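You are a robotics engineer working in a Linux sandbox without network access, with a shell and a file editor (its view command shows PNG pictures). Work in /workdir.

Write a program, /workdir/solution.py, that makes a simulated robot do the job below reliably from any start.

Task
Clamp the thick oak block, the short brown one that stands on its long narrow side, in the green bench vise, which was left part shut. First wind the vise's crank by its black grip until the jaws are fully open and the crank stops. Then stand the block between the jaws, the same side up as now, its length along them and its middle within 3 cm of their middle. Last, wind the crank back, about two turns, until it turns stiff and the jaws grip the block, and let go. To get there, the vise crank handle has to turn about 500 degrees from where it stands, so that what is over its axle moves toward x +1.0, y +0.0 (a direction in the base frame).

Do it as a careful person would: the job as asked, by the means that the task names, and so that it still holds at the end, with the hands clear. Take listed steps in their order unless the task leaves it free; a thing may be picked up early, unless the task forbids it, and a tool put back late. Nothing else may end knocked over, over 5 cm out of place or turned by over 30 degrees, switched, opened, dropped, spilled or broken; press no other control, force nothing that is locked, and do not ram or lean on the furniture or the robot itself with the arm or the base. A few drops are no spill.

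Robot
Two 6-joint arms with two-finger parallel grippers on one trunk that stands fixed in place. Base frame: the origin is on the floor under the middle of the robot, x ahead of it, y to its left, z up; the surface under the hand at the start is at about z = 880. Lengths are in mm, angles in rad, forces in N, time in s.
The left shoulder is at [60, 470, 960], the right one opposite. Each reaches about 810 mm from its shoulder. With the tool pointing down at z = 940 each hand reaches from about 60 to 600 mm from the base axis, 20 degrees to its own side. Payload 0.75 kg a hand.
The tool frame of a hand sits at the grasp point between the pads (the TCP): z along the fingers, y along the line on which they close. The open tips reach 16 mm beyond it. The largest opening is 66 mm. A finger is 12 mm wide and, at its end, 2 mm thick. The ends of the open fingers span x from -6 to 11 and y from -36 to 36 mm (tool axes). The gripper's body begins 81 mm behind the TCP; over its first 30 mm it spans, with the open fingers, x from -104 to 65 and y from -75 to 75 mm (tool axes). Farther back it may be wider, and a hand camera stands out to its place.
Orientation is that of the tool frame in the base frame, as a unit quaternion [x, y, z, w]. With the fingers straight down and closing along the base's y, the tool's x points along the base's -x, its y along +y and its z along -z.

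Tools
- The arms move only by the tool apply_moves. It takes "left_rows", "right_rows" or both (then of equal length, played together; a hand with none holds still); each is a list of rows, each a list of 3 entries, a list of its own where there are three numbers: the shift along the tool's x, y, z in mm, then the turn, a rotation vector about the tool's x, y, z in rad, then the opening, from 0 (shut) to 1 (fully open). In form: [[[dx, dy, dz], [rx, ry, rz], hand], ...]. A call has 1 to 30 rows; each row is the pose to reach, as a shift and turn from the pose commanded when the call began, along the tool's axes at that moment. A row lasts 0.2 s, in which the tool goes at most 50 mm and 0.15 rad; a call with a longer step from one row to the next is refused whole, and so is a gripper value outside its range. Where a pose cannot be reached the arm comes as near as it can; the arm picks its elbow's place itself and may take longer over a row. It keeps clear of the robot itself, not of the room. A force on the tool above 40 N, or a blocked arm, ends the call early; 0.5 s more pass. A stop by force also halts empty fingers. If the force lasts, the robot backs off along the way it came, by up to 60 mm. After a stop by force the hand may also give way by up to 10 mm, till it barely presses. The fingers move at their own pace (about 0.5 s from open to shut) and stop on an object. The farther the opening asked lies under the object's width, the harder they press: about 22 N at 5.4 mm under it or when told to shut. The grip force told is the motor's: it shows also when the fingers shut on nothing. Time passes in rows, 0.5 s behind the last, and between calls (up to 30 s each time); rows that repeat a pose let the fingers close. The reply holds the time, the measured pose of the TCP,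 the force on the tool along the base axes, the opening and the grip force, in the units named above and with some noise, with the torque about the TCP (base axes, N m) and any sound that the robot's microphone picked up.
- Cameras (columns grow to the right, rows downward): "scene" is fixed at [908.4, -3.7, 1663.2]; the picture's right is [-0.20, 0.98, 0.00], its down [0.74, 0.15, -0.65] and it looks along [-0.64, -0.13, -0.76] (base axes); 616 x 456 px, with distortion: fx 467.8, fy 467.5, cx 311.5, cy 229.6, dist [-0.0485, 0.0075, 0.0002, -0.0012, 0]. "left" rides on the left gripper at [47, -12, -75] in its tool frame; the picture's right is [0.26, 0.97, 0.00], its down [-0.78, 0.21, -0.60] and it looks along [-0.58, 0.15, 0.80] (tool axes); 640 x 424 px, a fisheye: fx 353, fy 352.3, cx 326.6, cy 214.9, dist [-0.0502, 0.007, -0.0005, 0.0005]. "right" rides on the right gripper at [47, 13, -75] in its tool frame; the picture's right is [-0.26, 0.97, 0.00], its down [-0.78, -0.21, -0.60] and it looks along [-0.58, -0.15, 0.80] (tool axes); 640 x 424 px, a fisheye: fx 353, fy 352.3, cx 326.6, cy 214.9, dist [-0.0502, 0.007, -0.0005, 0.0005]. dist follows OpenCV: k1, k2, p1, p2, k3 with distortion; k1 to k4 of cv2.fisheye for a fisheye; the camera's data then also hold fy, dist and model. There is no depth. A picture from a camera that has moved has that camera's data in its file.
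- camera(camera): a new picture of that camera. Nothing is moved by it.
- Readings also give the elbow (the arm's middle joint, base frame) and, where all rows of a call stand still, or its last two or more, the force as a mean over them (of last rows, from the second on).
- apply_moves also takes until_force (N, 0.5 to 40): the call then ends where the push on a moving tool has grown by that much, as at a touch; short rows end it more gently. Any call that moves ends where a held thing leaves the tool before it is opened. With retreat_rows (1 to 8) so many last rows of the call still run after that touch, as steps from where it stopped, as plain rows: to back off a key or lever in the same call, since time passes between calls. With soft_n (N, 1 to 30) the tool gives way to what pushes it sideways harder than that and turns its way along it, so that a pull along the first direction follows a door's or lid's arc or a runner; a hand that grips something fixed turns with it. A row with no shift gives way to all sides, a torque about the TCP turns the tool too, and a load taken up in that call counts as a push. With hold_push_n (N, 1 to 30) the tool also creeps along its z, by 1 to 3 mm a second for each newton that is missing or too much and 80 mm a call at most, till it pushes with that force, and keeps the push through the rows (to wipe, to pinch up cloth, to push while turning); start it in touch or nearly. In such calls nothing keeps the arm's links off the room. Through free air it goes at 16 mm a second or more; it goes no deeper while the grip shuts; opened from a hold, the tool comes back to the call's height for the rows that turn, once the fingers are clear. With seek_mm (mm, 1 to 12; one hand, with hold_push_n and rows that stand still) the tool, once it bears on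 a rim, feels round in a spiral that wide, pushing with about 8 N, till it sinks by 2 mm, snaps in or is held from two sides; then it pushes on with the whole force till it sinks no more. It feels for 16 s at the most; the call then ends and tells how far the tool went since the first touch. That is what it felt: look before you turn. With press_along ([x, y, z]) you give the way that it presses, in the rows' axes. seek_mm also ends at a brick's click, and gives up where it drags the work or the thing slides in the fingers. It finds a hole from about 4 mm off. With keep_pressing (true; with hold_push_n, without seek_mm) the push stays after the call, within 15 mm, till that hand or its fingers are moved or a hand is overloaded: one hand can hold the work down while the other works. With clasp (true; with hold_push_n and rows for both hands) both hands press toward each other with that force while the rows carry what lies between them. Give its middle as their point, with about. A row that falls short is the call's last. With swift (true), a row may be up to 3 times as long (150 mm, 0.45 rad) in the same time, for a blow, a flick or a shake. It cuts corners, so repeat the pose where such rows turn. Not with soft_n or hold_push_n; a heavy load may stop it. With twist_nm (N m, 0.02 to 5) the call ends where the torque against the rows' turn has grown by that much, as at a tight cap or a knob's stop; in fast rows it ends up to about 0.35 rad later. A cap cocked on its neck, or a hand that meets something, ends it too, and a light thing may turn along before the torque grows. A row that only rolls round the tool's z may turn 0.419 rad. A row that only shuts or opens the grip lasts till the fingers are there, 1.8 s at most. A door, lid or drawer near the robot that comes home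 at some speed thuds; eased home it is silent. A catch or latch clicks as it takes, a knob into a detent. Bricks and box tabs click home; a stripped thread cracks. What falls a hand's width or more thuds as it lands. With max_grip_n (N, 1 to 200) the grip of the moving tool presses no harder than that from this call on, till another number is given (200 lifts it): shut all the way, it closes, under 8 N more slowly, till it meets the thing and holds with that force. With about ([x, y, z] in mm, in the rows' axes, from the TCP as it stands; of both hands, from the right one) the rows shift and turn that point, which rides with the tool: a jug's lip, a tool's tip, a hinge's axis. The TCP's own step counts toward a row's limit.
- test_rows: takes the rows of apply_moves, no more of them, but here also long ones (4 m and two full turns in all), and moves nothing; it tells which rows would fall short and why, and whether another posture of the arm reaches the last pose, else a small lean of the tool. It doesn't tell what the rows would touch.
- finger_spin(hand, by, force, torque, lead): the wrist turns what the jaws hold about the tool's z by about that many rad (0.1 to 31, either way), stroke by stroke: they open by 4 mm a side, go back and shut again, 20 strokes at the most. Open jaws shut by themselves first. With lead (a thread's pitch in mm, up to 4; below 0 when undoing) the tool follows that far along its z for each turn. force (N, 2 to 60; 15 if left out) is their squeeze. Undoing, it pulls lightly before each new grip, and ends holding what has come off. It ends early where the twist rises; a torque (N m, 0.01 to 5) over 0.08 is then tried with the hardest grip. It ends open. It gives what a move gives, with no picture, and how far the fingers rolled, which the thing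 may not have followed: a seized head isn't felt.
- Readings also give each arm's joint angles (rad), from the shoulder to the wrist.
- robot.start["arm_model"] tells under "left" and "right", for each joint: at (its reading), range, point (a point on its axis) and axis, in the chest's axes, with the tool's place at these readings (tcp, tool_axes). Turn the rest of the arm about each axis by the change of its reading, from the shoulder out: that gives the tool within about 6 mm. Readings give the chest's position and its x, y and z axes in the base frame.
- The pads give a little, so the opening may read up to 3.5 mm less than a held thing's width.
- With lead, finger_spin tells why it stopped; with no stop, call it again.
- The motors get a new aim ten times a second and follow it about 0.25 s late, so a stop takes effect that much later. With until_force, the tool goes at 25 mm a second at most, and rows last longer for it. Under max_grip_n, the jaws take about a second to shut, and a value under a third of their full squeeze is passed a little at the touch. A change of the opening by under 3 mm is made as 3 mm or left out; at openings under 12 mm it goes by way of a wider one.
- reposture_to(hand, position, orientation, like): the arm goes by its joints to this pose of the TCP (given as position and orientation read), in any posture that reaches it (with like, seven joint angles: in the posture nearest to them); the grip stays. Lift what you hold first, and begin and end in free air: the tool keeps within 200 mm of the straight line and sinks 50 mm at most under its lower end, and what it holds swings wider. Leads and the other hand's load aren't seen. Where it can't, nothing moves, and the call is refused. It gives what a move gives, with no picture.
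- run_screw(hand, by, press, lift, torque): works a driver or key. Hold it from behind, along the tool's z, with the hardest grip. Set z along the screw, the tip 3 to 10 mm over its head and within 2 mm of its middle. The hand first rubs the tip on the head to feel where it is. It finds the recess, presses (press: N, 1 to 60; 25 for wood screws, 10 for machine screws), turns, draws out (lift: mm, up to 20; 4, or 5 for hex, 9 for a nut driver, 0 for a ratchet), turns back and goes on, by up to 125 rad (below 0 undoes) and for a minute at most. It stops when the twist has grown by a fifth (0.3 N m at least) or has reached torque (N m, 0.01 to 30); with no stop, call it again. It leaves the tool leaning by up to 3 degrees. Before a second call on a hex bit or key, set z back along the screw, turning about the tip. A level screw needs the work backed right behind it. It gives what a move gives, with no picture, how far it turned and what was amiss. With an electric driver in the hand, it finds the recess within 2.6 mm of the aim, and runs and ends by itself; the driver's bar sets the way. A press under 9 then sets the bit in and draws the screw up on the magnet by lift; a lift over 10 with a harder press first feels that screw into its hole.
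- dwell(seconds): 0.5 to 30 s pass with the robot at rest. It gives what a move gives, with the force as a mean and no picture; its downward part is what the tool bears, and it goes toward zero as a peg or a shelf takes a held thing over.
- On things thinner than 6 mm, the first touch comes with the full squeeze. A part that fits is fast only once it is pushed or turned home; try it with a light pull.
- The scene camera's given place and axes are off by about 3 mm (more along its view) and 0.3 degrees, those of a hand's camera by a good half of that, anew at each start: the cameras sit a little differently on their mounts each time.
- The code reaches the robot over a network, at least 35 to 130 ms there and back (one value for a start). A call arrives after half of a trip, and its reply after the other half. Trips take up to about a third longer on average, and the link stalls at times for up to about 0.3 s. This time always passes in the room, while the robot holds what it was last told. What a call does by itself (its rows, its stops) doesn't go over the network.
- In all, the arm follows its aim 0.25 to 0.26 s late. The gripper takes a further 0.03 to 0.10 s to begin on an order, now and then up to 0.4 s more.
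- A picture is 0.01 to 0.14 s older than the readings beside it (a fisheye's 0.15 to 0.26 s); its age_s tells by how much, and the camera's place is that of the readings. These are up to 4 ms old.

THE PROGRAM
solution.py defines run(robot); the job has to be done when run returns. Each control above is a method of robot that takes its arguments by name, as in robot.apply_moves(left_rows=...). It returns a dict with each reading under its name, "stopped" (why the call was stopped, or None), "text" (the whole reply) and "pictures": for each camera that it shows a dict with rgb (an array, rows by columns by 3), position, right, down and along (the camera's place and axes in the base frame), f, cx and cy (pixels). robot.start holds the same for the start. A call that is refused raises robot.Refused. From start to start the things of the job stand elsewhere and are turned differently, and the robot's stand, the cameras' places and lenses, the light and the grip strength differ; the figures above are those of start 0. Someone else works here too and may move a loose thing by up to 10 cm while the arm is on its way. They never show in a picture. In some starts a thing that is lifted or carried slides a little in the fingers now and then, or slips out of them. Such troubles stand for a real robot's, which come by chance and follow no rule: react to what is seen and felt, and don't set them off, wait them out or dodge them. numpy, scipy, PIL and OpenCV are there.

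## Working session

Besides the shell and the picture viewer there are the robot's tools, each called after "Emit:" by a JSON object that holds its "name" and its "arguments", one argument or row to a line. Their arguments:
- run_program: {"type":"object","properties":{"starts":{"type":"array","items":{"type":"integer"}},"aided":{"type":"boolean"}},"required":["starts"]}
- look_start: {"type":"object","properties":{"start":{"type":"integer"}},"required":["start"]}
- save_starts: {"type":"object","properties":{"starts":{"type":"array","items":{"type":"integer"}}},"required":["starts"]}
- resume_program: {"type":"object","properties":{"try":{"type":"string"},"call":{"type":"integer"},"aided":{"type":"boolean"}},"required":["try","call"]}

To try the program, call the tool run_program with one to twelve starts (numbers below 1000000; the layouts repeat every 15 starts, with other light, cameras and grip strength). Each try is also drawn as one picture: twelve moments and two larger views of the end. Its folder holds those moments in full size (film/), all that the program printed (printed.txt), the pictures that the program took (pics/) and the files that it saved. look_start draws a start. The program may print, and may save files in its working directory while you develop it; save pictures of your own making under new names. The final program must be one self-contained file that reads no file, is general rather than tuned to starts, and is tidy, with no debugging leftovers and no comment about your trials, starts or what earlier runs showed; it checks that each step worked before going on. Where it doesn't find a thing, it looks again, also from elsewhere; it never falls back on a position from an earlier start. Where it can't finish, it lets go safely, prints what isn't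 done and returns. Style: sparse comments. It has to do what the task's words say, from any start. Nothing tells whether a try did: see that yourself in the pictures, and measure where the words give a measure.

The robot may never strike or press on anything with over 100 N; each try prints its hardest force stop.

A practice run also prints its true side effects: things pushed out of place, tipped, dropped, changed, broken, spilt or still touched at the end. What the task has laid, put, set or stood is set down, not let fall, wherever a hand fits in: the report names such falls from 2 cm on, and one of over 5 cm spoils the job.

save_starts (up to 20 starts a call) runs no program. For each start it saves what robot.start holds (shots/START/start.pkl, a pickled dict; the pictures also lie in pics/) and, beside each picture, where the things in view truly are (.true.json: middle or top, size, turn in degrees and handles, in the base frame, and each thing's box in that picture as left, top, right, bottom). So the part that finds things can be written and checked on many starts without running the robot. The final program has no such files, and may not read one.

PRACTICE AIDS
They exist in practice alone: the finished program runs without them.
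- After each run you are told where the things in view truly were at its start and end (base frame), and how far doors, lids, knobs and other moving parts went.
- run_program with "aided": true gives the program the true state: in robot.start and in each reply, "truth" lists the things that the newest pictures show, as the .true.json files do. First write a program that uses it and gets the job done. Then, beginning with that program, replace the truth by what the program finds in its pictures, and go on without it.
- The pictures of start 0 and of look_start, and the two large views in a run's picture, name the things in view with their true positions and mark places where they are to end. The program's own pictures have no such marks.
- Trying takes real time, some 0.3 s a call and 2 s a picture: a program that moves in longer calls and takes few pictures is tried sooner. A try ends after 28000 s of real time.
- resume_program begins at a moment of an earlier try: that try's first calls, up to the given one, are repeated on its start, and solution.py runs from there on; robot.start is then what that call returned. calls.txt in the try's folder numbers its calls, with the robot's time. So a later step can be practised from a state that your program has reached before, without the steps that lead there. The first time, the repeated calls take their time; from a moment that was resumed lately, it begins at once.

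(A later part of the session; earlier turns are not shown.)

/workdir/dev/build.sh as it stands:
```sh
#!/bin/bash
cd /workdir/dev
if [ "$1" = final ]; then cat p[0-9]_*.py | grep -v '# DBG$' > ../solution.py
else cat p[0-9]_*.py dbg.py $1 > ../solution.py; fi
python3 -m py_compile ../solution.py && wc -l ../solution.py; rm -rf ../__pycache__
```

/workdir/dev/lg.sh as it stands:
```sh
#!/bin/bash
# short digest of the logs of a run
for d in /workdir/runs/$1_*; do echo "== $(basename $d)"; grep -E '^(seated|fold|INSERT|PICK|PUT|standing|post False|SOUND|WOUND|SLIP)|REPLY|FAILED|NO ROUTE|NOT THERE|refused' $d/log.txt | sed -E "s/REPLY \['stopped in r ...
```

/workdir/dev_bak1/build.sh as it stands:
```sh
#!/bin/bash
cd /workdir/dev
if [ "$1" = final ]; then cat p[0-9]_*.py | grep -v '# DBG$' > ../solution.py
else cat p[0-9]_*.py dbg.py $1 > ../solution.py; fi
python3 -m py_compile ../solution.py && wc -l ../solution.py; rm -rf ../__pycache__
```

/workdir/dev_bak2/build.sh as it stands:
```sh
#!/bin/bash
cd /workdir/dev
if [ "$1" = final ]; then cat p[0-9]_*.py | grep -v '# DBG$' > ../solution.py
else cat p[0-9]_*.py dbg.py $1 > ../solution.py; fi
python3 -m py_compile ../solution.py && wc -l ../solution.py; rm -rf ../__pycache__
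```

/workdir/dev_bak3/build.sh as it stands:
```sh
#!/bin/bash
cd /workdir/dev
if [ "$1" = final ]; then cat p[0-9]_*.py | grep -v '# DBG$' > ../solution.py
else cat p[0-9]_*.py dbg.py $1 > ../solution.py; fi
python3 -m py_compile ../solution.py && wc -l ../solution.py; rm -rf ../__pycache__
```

```bash
cd /workdir/dev; cat p1_shape.py p2_view.py p3_find.py
```

```text
# ---------------------------------------------------------------- shapes

OTHER, GREEN, BLACK, OAK = range(4)
Box = namedtuple("Box", "lo hi r kind link", defaults=(0,))
Rod = namedtuple("Rod", "a b r kind link", defaults=(0,))

# Vise frame: on the bench under the middle of the open jaws, x toward the crank, z up.
# The crank's angle counts from the open stop, where the grip stands over the axle.
LEAD = 6.0 / (2 * np.pi)
AXLE_Z, CRANK_R, GRIP_X = 60.0, 80.0, 185.0
SLIDE_Z, JAW_Z = 80.0, 135.0
BLOCK = np.array([140.0, 38.0, 85.0])


def slab(x0, x1, half, z0, z1, r=0, kind=OTHER, link=0):
    return Box(np.array([x0, -half, z0], float), np.array([x1, half, z1], float), r, kind, link)


BENCH_SHAPE = [slab(-1500, 95, 1500, -45, 0)]
IN_JAWS = [slab(-22, 16, BLOCK[0] / 2, SLIDE_Z, SLIDE_Z + BLOCK[2])]


def crank_point(angle, x=GRIP_X, r=CRANK_R):
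    return np.array([x - LEAD * angle, r * np.sin(angle), AXLE_Z + r * np.cos(angle)])


def vise_shape(angle):
    """Base, body, anvil, fixed jaw, slide, moving jaw, spindle, crank bar and grip."""
    dx = -LEAD * angle
    return [
        slab(-161, 10, 75.5, 0, 13, 3, GREEN), slab(-153, -27, 40, 13, 84, 5, GREEN),
        slab(-149.5, -81, 34.7, 85, 98.5),
        slab(-70, -29.5, 60, 86, 134.5, 6, GREEN), slab(-29.7, -25.3, 59.7, 104.5, 134),
        slab(-27, 35, 20, 41, 79),
        slab(25.3 + dx, 29.7 + dx, 59.7, 104.5, 134, 0, OTHER, 1), slab(29 + dx, 65 + dx, 60, 86, 134.5, 6, GREEN, 1),
        slab(35 + dx, 87.5 + dx, 28, 30, 89, 8, GREEN, 1),
        Rod(crank_point(angle, 85.5, 0), crank_point(angle, 168.8, 0), 13, OTHER, 1),
        Rod(crank_point(angle, 158.2, -60), crank_point(angle, 158.2, 88), 5, OTHER, 2),
        Rod(crank_point(angle, 159), crank_point(angle, 204), 10, BLACK, 2),
    ]


def block_shape(_=0.0):
    return [Box(-BLOCK / 2, BLOCK / 2, 0, OAK)]


def cast(parts, eye, rays):
    """Distance at which each ray enters each part (inf where it misses)."""
    out = np.full((len(parts), len(rays)), np.inf)
    rays = np.where(np.abs(rays) < 1e-9, 1e-9, rays)
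    for i, part in enumerate(parts):
        if isinstance(part, Box):
            t0, t1 = (part.lo + 0.2 * part.r - eye) / rays, (part.hi - 0.2 * part.r - eye) / rays
            near, far = np.minimum(t0, t1).max(1), np.maximum(t0, t1).min(1)
        else:
            axis, o = unit(part.b - part.a), eye - part.a
            along = rays @ axis + 1e-12
            d, e = rays - np.outer(along, axis), o - (o @ axis) * axis
            a, b = (d * d).sum(1) + 1e-12, d @ e
            disc = b * b - a * (e @ e - part.r ** 2)
            root = np.sqrt(np.maximum(disc, 0))
            t0, t1 = -(o @ axis) / along, (norm(part.b - part.a) - o @ axis) / along
            near = np.maximum((-b - root) / a, np.minimum(t0, t1))
            far = np.where(disc > 0, np.minimum((-b + root) / a, np.maximum(t0, t1)), -np.inf)
        hit = (near < far) & (far > 0)
        out[i, hit] = near[hit]
    return out


def contours(part, eye, pitch):
    """Yields points, tangents and outward normals of a part's edges, and whether they bound it."""
    def run(a, b):
        n = int(np.clip(norm(unit(b - eye) - unit(a - eye)) / pitch, 1, 40))
        return a + np.outer((np.arange(n) + 0.5) / n, b - a), np.tile(unit(b - a), (n, 1))

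    if isinstance(part, Rod):
        P, T = run(part.a, part.b)
        axis, side = T[0], unit(np.cross(T[0], part.a - eye))
        if norm(np.cross(axis, part.a - eye)) > 1.5 * part.r:
            for s in (side, -side):
                yield P + part.r * s, T, np.tile(s, (len(P), 1)), True
        for centre, face in ((part.a, -axis), (part.b, axis)):
            n = int(np.clip(6.3 * part.r / (pitch * norm(centre - eye)), 6, 48))
            w = np.arange(n)[:, None] * 2 * np.pi / n
            N = np.cos(w) * side + np.sin(w) * np.cross(axis, side)
            P = centre + part.r * N
            away = (((eye - P) * N).sum(1) < 0) == ((eye - centre) @ face > 0)
            yield P[away], np.cross(axis, N)[away], unit(N + face)[away], True
        return
    lo, hi = part.lo + part.r, part.hi - part.r
    for k in range(3):
        i, j = (k + 1) % 3, (k + 2) % 3
        for si, sj in ((-1, -1), (-1, 1), (1, -1), (1, 1)):
            a = lo.copy()
            a[i], a[j] = (hi if si > 0 else lo)[i], (hi if sj > 0 else lo)[j]
            faces = int((eye - a)[i] * si > part.r) + int((eye - a)[j] * sj > part.r)
            if faces == 1 or (faces == 2 and part.r == 0):
                P, T = run(a, a + EYE[k] * (hi - lo)[k])
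                n = unit(np.cross(EYE[k], a - eye))
                n *= np.sign(n[i] * si + n[j] * sj) or 1
                yield P + part.r * n, T, np.tile(n, (len(P), 1)), faces == 1


Outline = namedtuple("Outline", "P T N kind link part piece")


def outline(parts, pose, view, blockers=(), spacing=5.0):
    """The edge points of a shape that a camera sees, in the shape's frame."""
    eye = pose.inv()(view.pose.p)
    found = [(P, T, N, np.full(len(P), i), np.full(len(P), bounds))
             for i, part in enumerate(parts) for P, T, N, bounds in contours(part, eye, spacing / view.f[0])]
    P, T, N, own, bounds = map(np.concatenate, zip(*found))
    piece = np.repeat(np.arange(len(found)), [len(item[0]) for item in found])
    reach, index = norm(P - eye), np.arange(len(P))
    rays = unit(P + N * np.maximum(0.6, 1.5 * reach / view.f[0])[:, None] - eye)
    hits, direct = cast(parts, eye, rays), cast(parts, eye, unit(P - N * 0.6 - eye))
    hits[own, index] = direct[own, index] = np.inf
    keep = (direct.min(0) > reach - 1) & (hits.min(0) > reach - 6)
    for shape, place in blockers:
        keep &= cast(shape, place.inv()(view.pose.p), rays @ (place.R.T @ pose.R).T).min(0) > reach
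    kinds = np.array([part.kind for part in parts])
    behind = np.where(np.isfinite(hits.min(0)), kinds[hits.argmin(0)], -1)
    keep &= ~((behind == GREEN) & (kinds[own] == GREEN))
    flip = bounds & (behind == GREEN) & (kinds[own] == OTHER)
    kind = np.where(flip, GREEN, np.where(bounds, kinds[own], OTHER))
    N = np.where(flip[:, None], -N, N)
    link = np.array([part.link for part in parts])[own]
    return Outline(*(a[keep] for a in (P, T, N, kind, link, own, piece)))


def cover(edge, evidence):
    """Evidence summed so that every edge counts alike and no strong one stands in for a missing one."""
    member = edge.piece[:, None] == np.unique(edge.piece)
    member = member[:, member.sum(0) > 1]
    return (np.minimum(evidence @ (member / member.sum(0)), 0.5) - 0.2).sum(-1)


# ---------------------------------------------------------------- pictures

# Where the open fingers stand in the left hand's picture, as angles from its axis.
FINGERS = ([(-.295, -.3), (-.295, -.2), (-.6, .52), (-.65, .62), (-1, .62), (-1, -.23), (-.76, -.21)],
           [(.32, -.15), (.77, .15), (1, .15), (1, .62), (.35, .62), (.27, -.065)])
BINS = 16


def ramp(x, lo, hi):
    return np.clip((x - lo) / (hi - lo), 0, 1)


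def sample(image, xy):
    flat = xy.reshape(len(xy), -1, 2).astype(np.float32)
    return cv2.remap(image, flat, None, cv2.INTER_LINEAR).reshape(xy.shape[:-1] + image.shape[2:])


class View:
    def __init__(self, picture, camera):
        self.camera, self.rgb = camera, picture["rgb"]
        axes = np.array([picture["right"], picture["down"], picture["along"]], float).T
        self.pose = Pose(picture["position"], Rotation.from_matrix(axes).as_matrix())
        self.f = np.array([picture["f"], picture.get("fy", picture["f"])])
        self.c = np.array([picture["cx"], picture["cy"]])
        self.dist = np.pad(np.array(picture.get("dist", []), float), (0, 5))
        self.fisheye = picture.get("model") == "fisheye"

        image = cv2.GaussianBlur(self.rgb.astype(np.float32), (0, 0), 0.9)
        self.tone = 20 * np.sqrt(image + 12)
        r, g, b = np.moveaxis(np.log(cv2.GaussianBlur(image, (0, 0), 0.8) + 8), 2, 0)
        green = ramp(g - r, 0.04, 0.16) * ramp(g - b, -0.25, -0.12) * ramp(g - b, 0.45, 0.3)
        black = ramp(image.mean(2), 160, 70)
        wood = ramp(r - g, 0.02, 0.08) * ramp(r - b, 0.08, 0.2) * ramp(r, 3.3, 3.8)
        self.colour = np.dstack([np.ones_like(r), green, black, wood]).astype(np.float32)

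        free = np.ones(r.shape, np.uint8)
        if camera != "scene":
            mirror = np.array([1 if camera == "left" else -1, 1])
            for finger in FINGERS:
                cv2.fillPoly(free, [(np.array(finger) * mirror * self.f + self.c).astype(np.int32)], 0)
            rows, cols = np.indices(r.shape)
            free[np.hypot((cols - self.c[0]) / self.f[0], (rows - self.c[1]) / self.f[1]) > 1.02] = 0
        self.free = cv2.erode(free, np.ones((7, 7)), borderValue=0).astype(np.float32)
        self.maps = {}

    def project(self, X):
        x, y, z = np.moveaxis(self.pose.inv()(X), -1, 0)
        k = self.dist
        if self.fisheye:
            r = np.hypot(x, y) + 1e-9
            t = np.arctan2(r, z)
            s = t * (1 + t * t * (k[0] + t * t * (k[1] + t * t * k[2]))) / r
            return np.stack([x * s, y * s], -1) * self.f + self.c
        z = np.maximum(z, 1.0)
        a, b = x / z, y / z
        q = np.minimum(a * a + b * b, 2.0)
        s = 1 + q * (k[0] + q * (k[1] + q * k[4]))
        return np.stack([a * s + 2 * k[2] * a * b + k[3] * (q + 2 * a * a),
                         b * s + k[2] * (q + 2 * b * b) + 2 * k[3] * a * b], -1) * self.f + self.c

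    def lookup(self, image, xy, *lead):
        col = np.clip(xy[..., 0] + 0.5, 0, image.shape[-1] - 1).astype(int)
        row = np.clip(xy[..., 1] + 0.5, 0, image.shape[-2] - 1).astype(int)
        return image[(*lead, row, col)]

    def normals(self, edge, pose):
        xy = self.project(pose(edge.P))
        t = unit(self.project(pose(edge.P + 0.2 * edge.T)) - xy)
        n = np.stack([-t[:, 1], t[:, 0]], -1)
        out = self.project(pose(edge.P + 0.2 * edge.N)) - xy
        return xy, n * np.where((n * out).sum(1) < 0, -1, 1)[:, None]

    @staticmethod
    def evidence(across, along, inside, outside, kind):
        """How much a colour step looks like the edge of a thing of this kind."""
        step = across / (across + 5.0) * across ** 2 / (across ** 2 + 2 * along ** 2 + 1e-3)
        trust = np.choose(kind, [0.55, 1.0, 1.0, 1.0])
        return step * trust * inside * (1 - np.choose(kind, [0.0, 1.0, 0.4, 0.0]) * outside)

    def edge_maps(self, slack):
        """Edge evidence by kind and direction, spread by slack pixels."""
        if slack not in self.maps:
            gx, gy = (cv2.Sobel(self.tone, -1, *d) / 8 for d in ((1, 0), (0, 1)))
            xx, xy, yy = (cv2.blur((a * b).sum(2), (2, 2)) for a, b in ((gx, gx), (gx, gy), (gy, gy)))
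            maps = np.zeros((4, BINS) + xx.shape, np.float32)
            disc = cv2.getStructuringElement(cv2.MORPH_ELLIPSE, (slack + 1, slack + 1))
            for k in range(BINS):
                c, s = float(np.cos(k * 2 * np.pi / BINS)), float(np.sin(k * 2 * np.pi / BINS))
                across = np.maximum(c * c * xx + 2 * c * s * xy + s * s * yy, 0)
                across, along = np.sqrt(across), np.sqrt(np.maximum(xx + yy - across, 0))
                inside, outside = (np.roll(self.colour, (round(d * s), round(d * c)), (0, 1)) for d in (3, -3))
                for kind in range(4):
                    e = self.evidence(across, along, inside[..., kind], outside[..., kind], kind)
                    e = cv2.GaussianBlur(cv2.dilate(e.astype(np.float32), disc), (0, 0), slack / 2)
                    maps[kind, k] = np.where(self.free, e, 0.18)
            self.maps[slack] = maps
        return self.maps[slack]

    def rough(self, edge, pose, points, slack):
        """Evidence at each point of many placings (rows of points) of one outline."""
        n = self.normals(edge, pose)[1]
        bins = np.round(np.arctan2(n[:, 1], n[:, 0]) * BINS / (2 * np.pi)).astype(int) % BINS
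        return self.lookup(self.edge_maps(slack), self.project(points), edge.kind, bins)

    def profiles(self, xy, n, kind, span):
        """Edge peaks along each normal: their offsets and their evidence."""
        s = np.arange(-span - 3, span + 4.0)
        line = xy[:, None] + s[:, None] * n[:, None]
        t = np.stack([-n[:, 1], n[:, 0]], -1)[:, None] * 1.5
        left, mid, right = (sample(self.tone, line + d * t) for d in (-1, 0, 1))
        mean = (left + mid + right) / 3
        g = norm(mean[:, 2:] - mean[:, :-2]) / 2
        before, across, after = g[:, 1:-3], g[:, 2:-2], g[:, 3:-1]
        along = norm(right - left)[:, 3:-3] / 3
        colour = sample(self.colour, line)[np.arange(len(xy)), :, kind]
        e = self.evidence(across, along, colour[:, :-6], colour[:, 6:], kind[:, None])
        e *= (across >= before) & (across > after) & (sample(self.free, line)[:, 3:-3] > 0.9)
        fine = 0.5 * (before - after) / np.minimum(before - 2 * across + after, -1e-6)
        return s[3:-3] + np.clip(fine, -0.5, 0.5), e


# ---------------------------------------------------------------- fitting shapes to pictures

Fit = namedtuple("Fit", "pose angle score match cover count spread")


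def freedoms(pose, shift=(0, 0, 0), tilt=(0, 0, 0), about=None, crank=0.0):
    """Standard deviations (mm, degrees; the pose's axes) as columns of turn, shift and crank angle."""
    lever = np.zeros(3) if about is None else pose.p - about
    cols = [np.r_[0, 0, 0, axis * s, 0] for axis, s in zip(pose.R.T, shift) if s]
    cols += [np.r_[axis, np.cross(axis, lever), 0] * rad(s) for axis, s in zip(pose.R.T, tilt) if s]
    cols += [np.r_[np.zeros(6), rad(crank)]] if crank else []
    return np.array(cols).T


def varied(pose, angle, step):
    return Pose(pose.p + step[3:6], rot(step[:3]) @ pose.R), angle + step[6]


def crank_rates(edge):
    swing = np.cross([-1.0, 0, 0], edge.P - UP * AXLE_Z) * (edge.link == 2)[:, None]
    return swing - np.outer(edge.link > 0, EYE[0]) * LEAD


def refine(view, shape, pose0, angle0, S, x, blockers=(), widths=(7, 4, 2.5, 1.5, 1.0)):
    """Draws a shape's outline onto the picture's edges, holding it to its prior (pose0, angle0, S)."""
    x, info = x.copy(), np.eye(len(x))
    for width in widths:
        pose, angle = varied(pose0, angle0, S @ x)
        edge = outline(shape(angle), pose, view, blockers)
        xy, n = view.normals(edge, pose)
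        seen = view.lookup(view.free, xy) > 0
        if seen.sum() < 12:
            return Fit(pose, angle, -1.0, 0.0, 0.0, 0, S)
        edge, xy, n = Outline(*(a[seen] for a in edge)), xy[seen], n[seen]
        offsets, e = view.profiles(xy, n, edge.kind, int(3 * width + 2))
        X = pose(edge.P)
        G = np.stack([((view.project(X + 0.1 * d) - xy) * n).sum(1) * 10 for d in EYE], 1)
        J = np.column_stack([np.cross(X - pose.p, G), G, (crank_rates(edge) @ pose.R.T * G).sum(1)]) @ S
        dx = np.zeros_like(x)
        for _ in range(5):
            w = e ** 2 * np.exp(-0.5 * ((offsets - (J @ dx)[:, None]) / width) ** 2)
            total = w.sum(1)
            aim = (w * offsets).sum(1) / (total + 1e-9)
            weight = total / (total + 0.08) * 0.3 / width ** 2
            info = np.eye(len(x)) + J.T @ (J * weight[:, None])
            dx = np.linalg.solve(info, J.T @ (weight * aim) - x)
        x += dx
    match = (e * np.exp(-0.5 * ((offsets - (J @ dx)[:, None]) / 1.3) ** 2)).max(1)
    spread = S @ np.linalg.cholesky(np.linalg.inv(info))
    score = (match - 0.12).sum() - 0.5 * x @ x
    return Fit(*varied(pose0, angle0, S @ x), score, match.mean(), cover(edge, match), len(match), spread)


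def search(view, shape, pose, angle, S, blockers=(), draws=4000, keep=5):
    """Best fit of a shape near a guess: random placings are scored, the best ones refined."""
    edge = outline(shape(angle), pose, view, blockers, spacing=9.0)
    if len(edge.P) < 6:
        return Fit(pose, angle, -1.0, 0.0, 0.0, 0, S)
    rng = np.random.default_rng(0)
    rates = crank_rates(edge)

    def scores(xs, slack):
        steps = xs @ S.T
        local = edge.P + steps[:, 6, None, None] * rates
        turns = Rotation.from_rotvec(steps[:, :3]).as_matrix() @ pose.R
        points = local @ turns.transpose(0, 2, 1) + (pose.p + steps[:, 3:6])[:, None]
        return (view.rough(edge, pose, points, slack) - 0.18).sum(1) - 0.25 * (xs * xs).sum(1)

    slack = 4 if view.camera == "scene" else 8
    xs = rng.normal(size=(draws, S.shape[1]))
    xs = xs[np.argsort(-scores(xs, slack))[:24]]
    for scale in (0.35, 0.2, 0.12):
        tries = xs[:, None] + scale * rng.normal(size=(len(xs), 50, len(xs[0]))) * (np.arange(50) > 0)[:, None]
        got = scores(tries.reshape(-1, len(xs[0])), slack).reshape(len(xs), 50)
        xs, best = tries[np.arange(len(xs)), got.argmax(1)], got.max(1)
    starts, marks = [np.zeros(S.shape[1])], []
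    for x in xs[np.argsort(-best)]:
        mark = view.project(varied(pose, angle, S @ x)[0](edge.P))
        if len(marks) < keep and all(norm(mark - m).mean() > slack for m in marks):
            marks.append(mark)
            starts.append(x)
    return max((refine(view, shape, pose, angle, S, x, blockers) for x in starts), key=lambda fit: fit.score)


def crank_support(view, pose, angle):
    """Edge evidence for the crank's bar and grip at this angle."""
    parts = vise_shape(angle)
    edge = outline(parts[-2:], pose, view, [(parts[:-2] + BENCH_SHAPE, pose)])
    xy, n = view.normals(edge, pose)
    use = view.lookup(view.free, xy) > 0
    if use.sum() < 8:
        return 0.0
    offsets, e = view.profiles(xy[use], n[use], np.full(use.sum(), OTHER), 5)
    return ((e * np.exp(-0.5 * (offsets / 2.0) ** 2)).max(1) - 0.12).sum()


BLOCK_POINTS = np.vstack([grid(np.linspace(-70, 70, 8), (-19, 19), z) for z in (-42.5, -14, 14, 42.5)])


def best_places(view, shape, angle, centre, offsets, yaws):
    """For each yaw, the best of the given offsets of an upright shape."""
    places = []
    for yaw in yaws:
        pose = upright(*centre(yaw), yaw)
        edge = outline(shape(angle), pose, view, spacing=7.0)
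        edge = Outline(*(a[edge.link < 2] for a in edge))
        got = view.rough(edge, pose, pose(edge.P) + offsets[:, None], 4 if view.camera == "scene" else 8)
        got = cover(edge, got) if shape is block_shape else (got - 0.18).sum(1)
        places.append((got.max(), pose.shifted(offsets[got.argmax()])))
    return places


def spaced(places, count, apart, turn=0.3):
    kept = []
    for _, pose in sorted(places, key=lambda place: -place[0]):
        if all(pose.gap(other)[0] > apart or pose.gap(other)[1] > turn for other in kept):
            kept.append(pose)
            if len(kept) == count:
                break
    return kept


def loose(view, pose, shift, yaw, crank=0.0):
    """Freedoms of an upright thing on the bench, with the camera's own error added."""
    own = freedoms(pose, (shift, shift, 0), (0, 0, yaw), crank=crank)
    error = (2.5, 0.3) if view.camera == "scene" else (6.0, 3.0)
    return merged(own, freedoms(pose, [error[0]] * 3, [error[1]] * 3, view.pose.p))


def merged(*sets):
    axes, sizes, _ = np.linalg.svd(np.hstack(sets), full_matrices=False)
    return (axes * sizes)[:, sizes > 1e-7]


def find_vise(view, angle, blockers):
    """The vise anywhere in a picture."""
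    spots = grid(range(100, 1000, 20), range(-900, 900, 20), BENCH + 60)
    body = spots[:, None] + grid(range(-60, 61, 20), range(-60, 61, 20))
    green = view.lookup(view.colour[..., GREEN] * view.free, view.project(body)).mean(1)
    offsets = grid(range(-54, 55, 6), range(-54, 55, 6))
    places = []
    for spot in spaced([(g, Pose(p)) for g, p in zip(green, spots) if g > 0.12], 3, 130):
        def centre(yaw):
            return spot.p + [55 * np.cos(yaw), 55 * np.sin(yaw), -60]
        places += best_places(view, vise_shape, angle, centre, offsets, rad(np.arange(0, 360, 9)))
    fits = [search(view, vise_shape, pose, angle, loose(view, pose, 8, 5), blockers, 500, 2)
            for pose in spaced(places, 5, 25)]
    return max(fits, key=lambda fit: fit.score, default=None)


def woodiness(view, pose, blockers):
    """The share of the block's visible part that has the colour of wood."""
    points = pose(0.8 * BLOCK_POINTS)
    xy, rays = view.project(points), unit(points - view.pose.p)
    seen = view.lookup(view.free, xy) > 0
    for shape, at in blockers:
        seen &= cast(shape, at.inv()(view.pose.p), rays @ at.R).min(0) > norm(points - view.pose.p)
    return np.mean(view.lookup(view.colour[..., OAK], xy[seen]) > 0.5) if seen.any() else 0.0


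def find_block(view, vise, blockers):
    """Fits of the block standing anywhere on the bench."""
    tiles = grid(range(200, 950, 90), range(-810, 811, 90), BENCH + BLOCK[2] / 2)
    offsets = grid(range(-45, 45, 5), range(-45, 45, 5))
    wood = view.lookup(view.colour[..., OAK] * view.free, view.project(tiles[:, None] + offsets)).mean(1)
    places = []
    for tile in tiles[(wood > 0.1) & (vise.inv()(tiles)[:, 0] < 140) & (norm(tiles - vise.p) < 700)]:
        places += best_places(view, block_shape, 0.0, lambda _: tile, offsets, rad(np.arange(0, 180, 10)))
    fits = [search(view, block_shape, pose, 0.0, loose(view, pose, 6, 5), blockers, 300, 1)
            for pose in spaced(places, 30, 20)]
    return [fit for fit in fits if fit.count > 20 and woodiness(view, fit.pose, blockers) > 0.65]
```

```bash
cd /workdir/dev; ./build.sh; cd ../runs; for s in 19 21; do echo == $s; grep -n -B12 'PICK FAILED' 013_start$s/log.txt | cut -c1-230; done
```

```text
1467 ../solution.py
== 19
54-    sent -7 done 5.7 lead 12.3 push 18 F 20 [-18.3  -6.5  -2.4] 15.2 [-13.1 -10.3  -3.1] 0.0 [-0.2  0.6 -3.6] -0.0
55-    sent -10 done 5.9 lead 15.5 push 28 F 29 [-25.7 -12.9  -4.7] 15.2 [-16.7 -13.1  -3.3] 0.0 [-0.2  0.5 -3.5] -0.0
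56-    sent -13 done 6.1 lead 18.7 push 34 F 34 [-30.  -16.3  -3.2] 15.3 [-20.  -16.   -4.1] 0.0 [-0.1  0.5 -3.5] -0.0
57-  sight 8 m 0.34 n 322 grip 22.63 ang 2.3 (was 6.1) true 1.9 err [11.7 14.3 -9.8] [-0.5  3.5  3.2]
58-WOUND 2.3
59-  cand 9 scene c 1.85 m 0.52 n 60 [558.5 260.7 923. ] 44.7 true [560.0, 267.0, 922.0]
60-  cand 9 scene c 1.74 m 0.52 n 60 [558.2 260.6 922.4] 45.24 true [560.0, 267.0, 922.0]
61-  cand 9 scene c 0.46 m 0.18 n 57 [690.6 178.9 922.3] 136.54 true [560.0, 267.0, 922.0]
62-plan merit,side,tilt,turn,lean,share,ease,gap 0.73 left 0.0 -1.57 10 0 0.35 25 10.0
63-  block 10 left s 62.3 m 0.56 c 1.34 n 146 wood 1.00 [555.1 270.  916.5] [ 0.6  2.9 47.9] true [560.0, 267.0, 922.0] 45.0
64-  block 11 left s 49.6 m 0.70 c 0.90 n 85 wood 1.00 [555.7 269.  916.2] [ 1.   2.2 48.2] true [560.0, 267.0, 922.0] 45.0
65-  reach off left [ 1.1 -0.7 -9.2] lead [-1.7  2.1 19.5]
66:PICK FAILED 65.8
== 21
51-    sent -5 done 1.4 lead 6.5 push 18 F 24 [-18.   15.3   5.4] 19.8 [-9.  -0.4 -0.9] 0.0 [ 0.  -0.4 -2.1] -0.0
52-    sent -8 done 1.3 lead 9.4 push 23 F 33 [-23.4  23.1   6.2] 19.8 [-13.   -0.5  -0.9] 0.0 [ 0.  -0.4 -2.3] -0.0
53-  sight 8 m 0.62 n 136 grip 21.79 ang 0.0 (was 1.3) true 0.0 err [-7.6 -4.3  0.8] [ 0.3 -0.2 -1.2]
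54-WOUND 0.02
55-reposture [ 0.3 -0.1  1.8 -0.8  0.2  0.5] [ 0.3 -0.   1.8 -0.8  0.2  0.5] None
56-  cand 9 scene c 1.96 m 0.45 n 68 [ 675.2 -261.1  921.9] -179.87 true [673.0, -257.0, 922.0]
57-  cand 9 scene c 1.92 m 0.44 n 68 [ 675.3 -261.1  921.9] 0.28 true [673.0, -257.0, 922.0]
58-  cand 9 scene c 0.88 m 0.35 n 59 [ 529.8 -117.8  922.2] 0.63 true [673.0, -257.0, 922.0]
59-plan merit,side,tilt,turn,lean,share,ease,gap 0.76 right 40.0 1.57 0 0.4 0.46 25 0.9
60-  block 10 right s 46.4 m 0.53 c 1.74 n 117 wood 1.00 [ 676.5 -258.9  917.3] [   1.6   -4.2 -177.1] true [673.0, -257.0, 922.0] 0.0
61-  block 11 right s 22.3 m 0.39 c 0.40 n 85 wood 1.00 [ 681.1 -259.   920.5] [  -0.5   -5.5 -177.4] true [673.0, -257.0, 922.0] 0.0
62-  reach off right [0.9 0.9 7. ] lead [ 1.1 -2.8 24.5]
63:PICK FAILED 65.9
```

```bash
cd /workdir/runs; grep -n -B14 -A14 'NO ROUTE' 013_start26/log.txt | cut -c1-230 | head -90
```

```text
15-  take 379.53 40 -19.35 off [-1.   1.6  1. ] [ 1.2 -0.5  2.4 -0.8  0.8  0.7]
16-    sent 360 done 361.7 lead 2.2 push 8 F 10 [-3.8 -5.5  7. ] 17.0 [-2.3 -1.8 -0.6] -0.41 [-0.2  0.4 -0.8] 360.1
17-    sent 340 done 341.4 lead 1.9 push 6 F 8 [-5.6 -5.  -0.1] 17.0 [-2.6 -1.7  1. ] -1.47 [-0.9  0.3 -1.1] 337.5
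18-    sent 320 done 321.3 lead 1.8 push 6 F 10 [-9.6 -2.3  1.5] 16.6 [-1.7 -1.5  3.3] -3.01 [-1.   0.  -0.8] 314.8
19-    sent 300 done 299.7 lead 0.2 push 8 F 11 [-8.1 -0.3  6.8] 16.6 [-1.1 -1.2  2.8] -3.18 [-1.5 -0.7 -0.8] 290.4
20-    sent 280 done 278.4 lead -1.2 push 7 F 13 [-11.3  -2.2   7. ] 16.3 [-2.7 -1.4  1.7] -1.86 [-2.9 -1.5 -0.4] 266.7
21-    sent 260 done 259.8 lead 0.2 push 8 F 18 [-12.8  -2.   11.9] 16.3 [-3.3 -1.4  3.8] -2.11 [-4.4 -2.1  0.8] 245.6
22-  sight 4 m 0.43 n 202 grip 23.13 ang 242.5 (was 259.8) true 245.5 err [-4.5 -6.3 -2.4] [ 5.2 -2.1 -4.4]
23-  take 242.49 30 10.24 off [-1.6 -0.3 -0.5] [ 0.4 -0.2  2.5  0.5  0.6 -0.9]
24-    sent 222 done 224.2 lead 1.7 push -2 F 7 [-4.5 -5.   3.3] 16.3 [ 1.4 -2.   4. ] -1.62 [-0.2 -2.2  1.4] 225.0
25-    sent 202 done 201.9 lead -0.6 push 1 F 18 [-8.3 -0.4 16.5] 16.3 [ 0.1 -2.6  6.8] -1.3 [ 0.4 -3.   4.9] 201.4
26-    sent 182 done 182.2 lead -0.3 push 1 F 23 [-6.6  6.5 21.5] 16.3 [1.3 0.3 8.5] -1.27 [ 1.5 -1.6  8.5] 180.9
27-    sent 162 done 163.0 lead 0.5 push 2 F 32 [-8.  19.6 24.3] 15.9 [4.  4.7 8.9] -1.09 [ 3.4  1.7 11.4] 162.1
28-    sent 148 done 147.1 lead -0.6 push 2 F 29 [-4.7 21.7 19.3] 16.3 [4.5 6.  7.5] -1.52 [ 5.9  5.9 12.1] 147.3
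29:left NO ROUTE [ 0.2  0.8  2.4  1.4  1.7 -1.5] [ 0.9 -0.3  2.8  2.7  0.3 -2.5]
30-  TAKE FAILED (50, np.float64(0.31238278723959656)) 65.5
31:left NO ROUTE [ 0.2  0.8  2.4  1.4  1.7 -1.5] [ 1.7  0.   2.1 -0.8  1.5  0.9]
32-  TAKE FAILED (20, np.float64(-0.7348147639570013)) 65.5
33:left NO ROUTE [ 0.2  0.8  2.4  1.4  1.7 -1.5] [ 1.  -0.5  2.3 -0.1  1.   0.2]
34-  TAKE FAILED (20, np.float64(0.050583399440446986)) 65.5
35:left NO ROUTE [ 0.2  0.8  2.4  1.4  1.7 -1.5] [ 0.9 -0.3  2.8  2.7  0.3 -2.5]
36-  TAKE FAILED (50, np.float64(0.31238278723959656)) 65.5
37-  sight 5 m 0.41 n 186 grip 19.89 ang 146.7 (was 147.1) true 147.2 err [-16.6 -11.7  -5.2] [ 0.7 -1.9 -3.4]
38-  sight 6 m 0.39 n 162 grip 24.57 ang 147.1 (was 146.7) true 147.2 err [-12.7 -11.6  -1.7] [-0.5 -1.8 -4.1]
39-  take 147.14 30 62.9 off [-2.1 -0.1 -0.7] [ 0.3  0.3  2.6  1.5  1.2 -1.5]
40-    sent 127 done 129.1 lead 2.0 push -4 F 4 [-2.1 -0.2  3.9] 16.3 [ 3.8  0.4 -1.1] 1.83 [ 1.6 -0.5  0.8] 129.6
41-    sent 120 done 120.8 lead 0.7 push -4 F 5 [-3.1  0.5  3.8] 16.3 [ 2.1 -0.  -2.5] 2.58 [ 2.3 -0.6  0.8] 121.7
42-  sight 7 m 0.42 n 290 grip 25.56 ang 122.3 (was 120.8) true 121.7 err [ -8.7 -14.4  -1.9] [ 1.3 -2.4 -3.8]
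43-  take 122.27 50 29.23 off [-0.1 -0.1  0.1] [ 0.9 -0.2  2.8  2.5  0.5 -2.2]
44-    sent 102 done 102.6 lead 0.4 push -2 F 7 [-0.6 -6.5  1.2] 17.4 [ 0.3 -0.1 -0.5] 0.38 [ 0.1 -0.1 -0. ] 101.3
45-    sent 82 done 81.9 lead -0.4 push -4 F 10 [-5.7 -6.6  4.4] 17.4 [ 0.9 -0.3  0.2] -0.05 [ 0.7 -0.3  0. ] 81.5
46-    sent 62 done 62.0 lead -0.3 push 0 F 12 [-5.2 -9.3  4.7] 17.4 [ 0.5 -1.   0.6] -0.32 [ 0.8 -1.   0.1] 63.0
47-    sent 42 done 43.0 lead 0.7 push -1 F 11 [-2.8 -6.5  7.9] 17.0 [-0.3 -1.7  0.4] 0.27 [ 0.7 -1.5  0.6] 45.6
48-    sent 31 done 32.3 lead 0.8 push 1 F 11 [-6.2 -3.9  8.5] 17.0 [-0.5 -1.4  0.1] 0.79 [ 0.6 -1.6  1.2] 35.6
49-  sight 8 m 0.32 n 380 grip 13.92 ang 35.1 (was 32.3) true 35.6 err [  6.6 -16.    2.1] [ 3.4 -3.5 -2.4]
```

```bash
cd /workdir/dev; cat dv.py; cat t21.py; cat ed.py; ls ../runs/013_start26 | head -50
```

```text
import json,pickle,glob,sys,os,time
from PIL import Image
for f in sorted(glob.glob('/workdir/dev/p[0-9]_*.py')): exec(compile(open(f).read(),f,'exec'))
exec(open('/workdir/dev/dbg.py').read())
from common import load
from mont import mont
np.set_printoptions(precision=1,suppress=True,linewidth=200)
def tv(T):
    h=T['vise crank handle']; u=-np.array(h['axis']); u/=np.linalg.norm(u); a=rad(h['now'])
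    o=np.array(h['pivot'])-(90-LEAD*a)*u
    return upright(o[0],o[1],880,np.arctan2(u[1],u[0])),a
def tb(T):
    b=T['oak corner block']; return upright(b['centre'][0],b['centre'][1],b['centre'][2]+.5,rad(b['yaw']))
def draw(view,items,k=2,crop=True):
    im=cv2.resize(view.rgb,None,fx=k,fy=k,interpolation=cv2.INTER_CUBIC); A=[]
    for parts,pose,*bl in items:
        e=outline(parts,pose,view,bl[0] if bl else ()); xy=view.project(pose(e.P)); A.append(xy)
        for p,kd in zip(xy,e.kind):
            if np.abs(p).max()<2000: cv2.circle(im,tuple(((p+.5)*k-.5).round().astype(int)),1 if k<3 else 2,[(0,255,255),(255,0,0),(255,255,0),(0,0,255)][kd],-1)
    if crop:
        A=np.vstack(A); lo=np.clip(A.min(0)-15,0,None)*k; hi=np.clip(A.max(0)+15,20,2000)*k
        im=im[int(lo[1]):int(hi[1]),int(lo[0]):int(hi[0])]
    return im
from dv import *
class Rb: pass
np.set_printoptions(precision=2)
run,s=sys.argv[1],int(sys.argv[2]); st,T=load(s); V,a=tv(T); rb=Rb(); rb.start=st; j=Job(rb)
R=pickle.load(open('/workdir/runs/%s/rec.pkl'%run,'rb'))
for i,r in enumerate(R):
    if r['stopped']:
        for k in range(i-4,i+2):
            r=R[k]; arm=j.arms[r['side']=='right']; P=Pose(*r['pose']); hand=P(HAND_POINTS); pose,points,_=arm.chain(r['q'])
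            print(k,'%.0f'%r['clock'],P.p,'q',r['q'],'qa-q',r['qa']-r['q'],'f',r['f'],r['t'],'trunk %.0f self %.0f bench %.0f'%(distance(hand,[TRUNK]),distance(hand,[(arm.links(pose,points)[:2],ORIGIN)]),distance(hand,[(BENCH_SHAPE,V)])),'wrist',points[4],bool(r['stopped']))
        print()
print(j.arms[0].limits)
def sub(f,a,b):
    s=open(f).read(); assert s.count(a)==1,(f,a,s.count(a)); open(f,'w').write(s.replace(a,b))
def between(f,a,b,new):
    s=open(f).read(); i=s.index(a); j=s.index(b,i) if b else len(s); open(f,'w').write(s[:i]+new+s[j:])
calls.txt
film
film.png
k001_left.pkl
k002_left.pkl
k003_left.pkl
k004_left.pkl
k005_left.pkl
k006_left.pkl
k007_left.pkl
k008_left.pkl
k009_left.pkl
k010_scene.pkl
k011_left.pkl
k012_left.pkl
k013_right.pkl
k014_scene.pkl
k015_right.pkl
k016_scene.pkl
k017_right.pkl
k018_scene.pkl
k019_right.pkl
k020_scene.pkl
k021_right.pkl
k022_scene.pkl
k023_right.pkl
k024_scene.pkl
k025_left.pkl
log.txt
o001_left.jpg
o002_left.jpg
o003_left.jpg
o004_left.jpg
o005_left.jpg
o006_left.jpg
o007_left.jpg
o008_left.jpg
o009_left.jpg
o010_scene.jpg
o011_left.jpg
o012_left.jpg
o013_right.jpg
o014_scene.jpg
o015_right.jpg
o016_scene.jpg
o017_right.jpg
o018_scene.jpg
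o019_right.jpg
o020_scene.jpg
o021_right.jpg
```

Emit:
{"name": "run_program", "arguments": {
  "starts": [26],
  "aided": true
}}

```text
start 26: the program ran to its end; ended at 540 s after 304 calls; force stops 0; side effects: none; picture: runs/014_start26/film.png
truly, at the start (base frame, mm): vise crank handle middle [295.0, 211.0, 925.0], turned to 500.0 degrees (shut 0.0, open 2880.0); oak corner block middle [602.0, 257.0, 922.0], turned 45.0 degrees; vise jaws top [405.0, 118.0, 960.0], turned -135.0 degrees; vise sliding jaw middle [385.0, 138.0, 960.0], slid to 8.3 (shut 0.0, open 48.0)
truly, at the end (base frame, mm): vise crank handle middle [301.0, 212.0, 958.0], turned to 742.6 degrees (shut 0.0, open 2880.0); oak corner block middle [401.0, 117.0, 1003.0], turned 45.0 degrees; vise sliding jaw middle [388.0, 135.0, 960.0], slid to 12.4 (shut 0.0, open 48.0)
truly, parts that move: vise crank handle turns from 0 (shut) to 2880 (open) degrees: 500 at the start, -0 to 742.6 on the way, 742.6 at the end; vise sliding jaw slides from 0 (shut) to 48 (open) mm: 8.3 at the start, 0 to 12.4 on the way, 12.4 at the end
The block is clamped in the vise.
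```

```bash
cd /workdir/dev; ./lg.sh 014; cat ../runs/014_start26/log.txt | cut -c1-200 | sed -n 1,60p
```

```text
== 014_start26
left NO ROUTE [ 0.2  0.8  2.4  1.4  1.7 -1.5] [ 0.9 -0.3  2.8  2.8  0.3 -2.6]|  TAKE FAILED (50, (0.2768177883819809)) 65.5|left NO ROUTE [ 0.2  0.8  2.4  1.4  1.7 -1.5] [ 1.7  0.1  2.1 -0.8  1.5  0.9]|  TAKE FAILED (20, (-0.770379762814617)) 65.5|left NO ROUTE [ 0.2  0.8  2.4  1.4  1.7 -1.5] [ 1.  -0.4  2.3 -0.1  1.   0.2]|  TAKE FAILED (20, (0.015018400582831326)) 65.5|left NO ROUTE [ 0.2  0.8  2.4  1.4  1.7 -1.5] [ 0.9 -0.3  2.8  2.8  0.3 -2.6]|  TAKE FAILED (50, (0.2768177883819809)) 65.5|WOUND 0.61|seated [-2.7 -2.   0.8]|standing [0.9 3.7 0.2]|WOUND 742.29|standing [-6.2  4.5 -0.2]|
vise scene (array([401.7, 131.2, 878.8]), np.float64(134.65493557876658), np.float64(57.76315043376858), np.float64(0.4724144663218841), 165)
crank arm left {1: np.float64(3.725597775174115), -1: np.float64(3.8543043485159427)}
  sight 1 m 0.36 n 239 grip 18.44 ang 500.3 (was 500.0) true 500.0 err [  9.4 -19.8   5.4] [ 1.4 -3.  -3.6]
  sight 2 m 0.36 n 234 grip 23.30 ang 500.1 (was 500.3) true 500.0 err [  3.  -17.5   3.7] [ 2.7 -2.6 -3.4]
  take 500.09 30 -50.0 off [-0.1  0.5  0.2] [ 1.5  0.2  2.4 -1.2  1.1  1.3]
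    sent 480 done 483.9 lead 3.8 push 4 F 15 [  4.6 -12.5  -6.7] 16.3 [ 3.2  1.2 -4. ] 2.99 [ 0.6 -0.1 -0.1] 485.1
    sent 460 done 462.0 lead 1.9 push 6 F 19 [  5.  -17.3  -6.2] 16.3 [ 1.2 -1.1 -5.3] 4.76 [ 0.8 -0.9 -0.2] 464.1
    sent 440 done 441.3 lead 1.2 push 9 F 21 [  7.2 -18.9  -5.7] 16.3 [-0.7 -2.5 -5.9] 5.9 [ 0.1 -2.2  0.1] 443.4
    sent 420 done 420.6 lead 0.5 push 10 F 19 [  6.5 -17.7  -4.4] 16.3 [-1.3 -3.3 -4.2] 6.31 [-0.8 -3.6  1.6] 422.7
    sent 400 done 397.2 lead -2.9 push 5 F 6 [-1.7 -5.6 -0.6] 16.3 [ 2.1 -0.4  0.8] 4.47 [-0.2 -4.3  4.5] 398.3
    sent 380 done 379.3 lead -0.8 push 4 F 6 [-2.5 -5.   1.9] 16.3 [ 1.3 -1.3  1.5] 4.19 [ 0.4 -4.3  7.1] 380.0
  sight 3 m 0.31 n 337 grip 16.29 ang 378.9 (was 379.3) true 379.1 err [  5.  -13.3  -0. ] [ 4.4 -2.6 -2.2]
  sight 3 m 0.31 n 342 grip 15.88 ang 379.0 (was 379.3) true 379.1 err [  5.5 -13.4  -0.2] [ 4.3 -2.6 -2.3]
  sight 3 m 0.31 n 342 grip 15.88 ang 379.0 (was 379.3) true 379.1 err [  5.5 -13.4  -0.2] [ 4.3 -2.6 -2.3]
  take 379.0 40 -19.33 off [-0.2 -0.7  0.8] [ 1.2 -0.4  2.4 -0.8  0.8  0.6]
    sent 359 done 361.8 lead 2.8 push 7 F 11 [ 1.2 -8.8  6.6] 17.0 [-2.6 -2.6 -0.9] -0.47 [-0.   0.2 -1.1] 360.6
    sent 339 done 341.1 lead 2.1 push 7 F 7 [-3.7 -3.6  4.2] 17.0 [-2.7 -1.9  1.1] -1.6 [-0.8  0.2 -1.3] 338.0
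    sent 319 done 320.2 lead 1.2 push 6 F 9 [-8.4 -1.3  2.7] 16.6 [-1.6 -1.4  2.4] -2.6 [-1.1 -0.3 -1.2] 314.6
    sent 299 done 299.2 lead 0.2 push 7 F 12 [-10.4  -1.    4.9] 16.6 [-1.7 -1.4  2.4] -2.85 [-1.9 -1.2 -1.2] 290.8
    sent 279 done 278.2 lead -0.8 push 7 F 13 [-10.5  -2.4   7.4] 16.6 [-3.  -1.6  2. ] -1.89 [-3.4 -1.9 -0.6] 267.3
    sent 259 done 258.7 lead -0.3 push 9 F 18 [-11.9  -0.9  12.9] 16.6 [-3.6 -1.7  3.4] -1.58 [-4.8 -2.5  1. ] 246.1
  sight 4 m 0.40 n 196 grip 22.66 ang 242.7 (was 258.7) true 246.0 err [-4.4 -6.3 -2. ] [ 5.2 -2.4 -4.3]
  take 242.74 30 11.3 off [-0.3  0.2 -0.1] [ 0.4 -0.2  2.5  0.6  0.6 -0.9]
    sent 223 done 224.4 lead 1.6 push 3 F 10 [-5.2 -1.   8.4] 16.3 [ 1.4 -1.9  3.6] -1.57 [-0.1 -2.1  1.2] 225.0
    sent 203 done 202.3 lead -0.5 push 3 F 17 [-6.   0.8 16. ] 16.3 [ 0.3 -2.6  6.6] -1.31 [ 0.5 -3.   4.5] 201.3
    sent 183 done 182.8 lead 0.0 push 1 F 25 [-8.6  7.3 22.1] 16.3 [1.5 0.2 8.9] -1.32 [ 1.4 -1.9  8.5] 180.7
    sent 163 done 162.5 lead -0.2 push 1 F 31 [-7.3 18.  24.2] 16.3 [3.7 3.8 9.6] -1.4 [ 3.8  1.5 11.6] 160.7
    sent 149 done 149.1 lead 0.1 push 1 F 32 [-5.9 22.8 21.8] 16.3 [4.6 5.8 7.3] -1.34 [ 5.8  5.  12.4] 148.1
left NO ROUTE [ 0.2  0.8  2.4  1.4  1.7 -1.5] [ 0.9 -0.3  2.8  2.8  0.3 -2.6]
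  TAKE FAILED (50, np.float64(0.2768177883819809)) 65.5
left NO ROUTE [ 0.2  0.8  2.4  1.4  1.7 -1.5] [ 1.7  0.1  2.1 -0.8  1.5  0.9]
  TAKE FAILED (20, np.float64(-0.770379762814617)) 65.5
left NO ROUTE [ 0.2  0.8  2.4  1.4  1.7 -1.5] [ 1.  -0.4  2.3 -0.1  1.   0.2]
  TAKE FAILED (20, np.float64(0.015018400582831326)) 65.5
left NO ROUTE [ 0.2  0.8  2.4  1.4  1.7 -1.5] [ 0.9 -0.3  2.8  2.8  0.3 -2.6]
  TAKE FAILED (50, np.float64(0.2768177883819809)) 65.5
  sight 5 m 0.40 n 190 grip 18.36 ang 147.6 (was 149.1) true 148.1 err [-16.7 -11.1  -6. ] [ 0.9 -1.9 -3.4]
  sight 6 m 0.38 n 169 grip 25.77 ang 146.9 (was 147.6) true 148.1 err [-11.4 -11.1  -3.1] [ 0.1 -2.8 -3.9]
  take 146.9 30 60.86 off [ 2.1 -0.8 -0.6] [ 0.3  0.2  2.6  1.5  1.1 -1.5]
    sent 127 done 128.3 lead 1.4 push -5 F 6 [-1.9 -0.4  5.3] 16.6 [4.  0.2 0. ] 1.23 [ 2.  -0.4  1.1] 130.4
    sent 118 done 118.3 lead 0.6 push -4 F 5 [-1.6  0.1  4.5] 16.6 [ 2.9 -0.1 -1.4] 1.8 [ 3.2 -0.5  1.1] 120.9
  sight 7 m 0.44 n 287 grip 25.08 ang 121.3 (was 118.3) true 120.8 err [ -8.9 -13.8  -2.1] [ 1.5 -2.6 -3.7]
  take 121.35 50 31.68 off [ 0.2 -0.2  0.5] [ 0.9 -0.2  2.8  2.5  0.5 -2.1]
    sent 101 done 101.7 lead 0.3 push -4 F 8 [-3.4 -6.9  2. ] 17.0 [ 0.4  0.3 -0.3] 0.34 [0.2 0.2 0.1] 101.0
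    sent 81 done 81.3 lead -0.1 push 0 F 8 [-1.6 -7.4  0.7] 17.0 [ 1.  -0.5 -0.3] 0.25 [ 0.8 -0.3  0. ] 81.6
    sent 61 done 61.6 lead 0.3 push -4 F 7 [-4.1 -0.6  5.8] 17.0 [ 0.5 -0.8 -0.7] 0.5 [ 1.  -0.6 -0.1] 63.4
    sent 41 done 41.4 lead 0.1 push -2 F 10 [-3.1 -4.3  7.9] 16.6 [-0.  -1.1  0.1] 0.58 [ 0.7 -1.2  0.4] 44.8
    sent 33 done 33.7 lead 0.7 push -1 F 9 [-5.3 -1.1  7.6] 16.6 [-0.3 -1.3 -0.5] 1.03 [ 0.7 -1.4  0.7] 37.6
  sight 8 m 0.30 n 375 grip 13.76 ang 37.1 (was 33.7) true 37.5 err [  5.1 -15.4   2.9] [ 3.4 -3.3 -2.4]
  sight 8 m 0.30 n 374 grip 13.46 ang 37.1 (was 33.7) true 37.5 err [  5.2 -15.4   2.8] [ 3.4 -3.3 -2.4]
  sight 8 m 0.30 n 374 grip 13.46 ang 37.1 (was 33.7) true 37.5 err [  5.2 -15.4   2.8] [ 3.4 -3.3 -2.4]
  take 37.13 40 -33.69 off [ 0.1 -1.2  0.7] [ 1.5 -0.3  2.4 -1.1  1.1  0.9]
    sent 34 done 37.4 lead 3.3 push 9 F 11 [-5.7 -8.9  0.9] 16.6 [-2.4 -2.5 -2.6] 0.0 [ 0.1  0.4 -0.4] 38.0
    sent 31 done 34.7 lead 3.6 push 10 F 14 [ -5.3 -12.2   2.6] 16.3 [-2.7 -3.5 -2.2] 0.0 [ 0.2  0.2 -0.4] 35.2
    sent 28 done 31.4 lead 3.3 push 11 F 15 [ -6.  -12.9   4. ] 16.3 [-2.7 -3.2 -1.8] 0.0 [ 0.2  0.1 -0.4] 32.1
    sent 25 done 28.5 lead 3.3 push 11 F 13 [ -6.7 -10.9   4.2] 16.3 [-2.7 -3.3 -1.7] 0.0 [ 0.2  0.1 -0.5] 29.0
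    sent 22 done 25.6 lead 3.5 push 9 F 10 [-6.  -8.   2.5] 16.3 [-3.3 -3.2 -1.6] 0.0 [-0.   0.3 -0.5] 26.2
    sent 19 done 22.7 lead 3.6 push 9 F 12 [-4.6 -9.7  5.7] 16.3 [-2.9 -3.8 -1.1] 0.0 [ 0.1  0.1 -0.4] 23.2
    sent 16 done 19.5 lead 3.3 push 10 F 13 [ -4.5 -10.9   5. ] 16.3 [-2.9 -3.3 -1.2] 0.0 [ 0.   0.2 -0.5] 19.9
    sent 13 done 16.5 lead 3.4 push 9 F 11 [-5.5 -8.2  5. ] 16.3 [-3.1 -3.2 -0.7] 0.0 [-0.1  0.3 -0.5] 16.7
```

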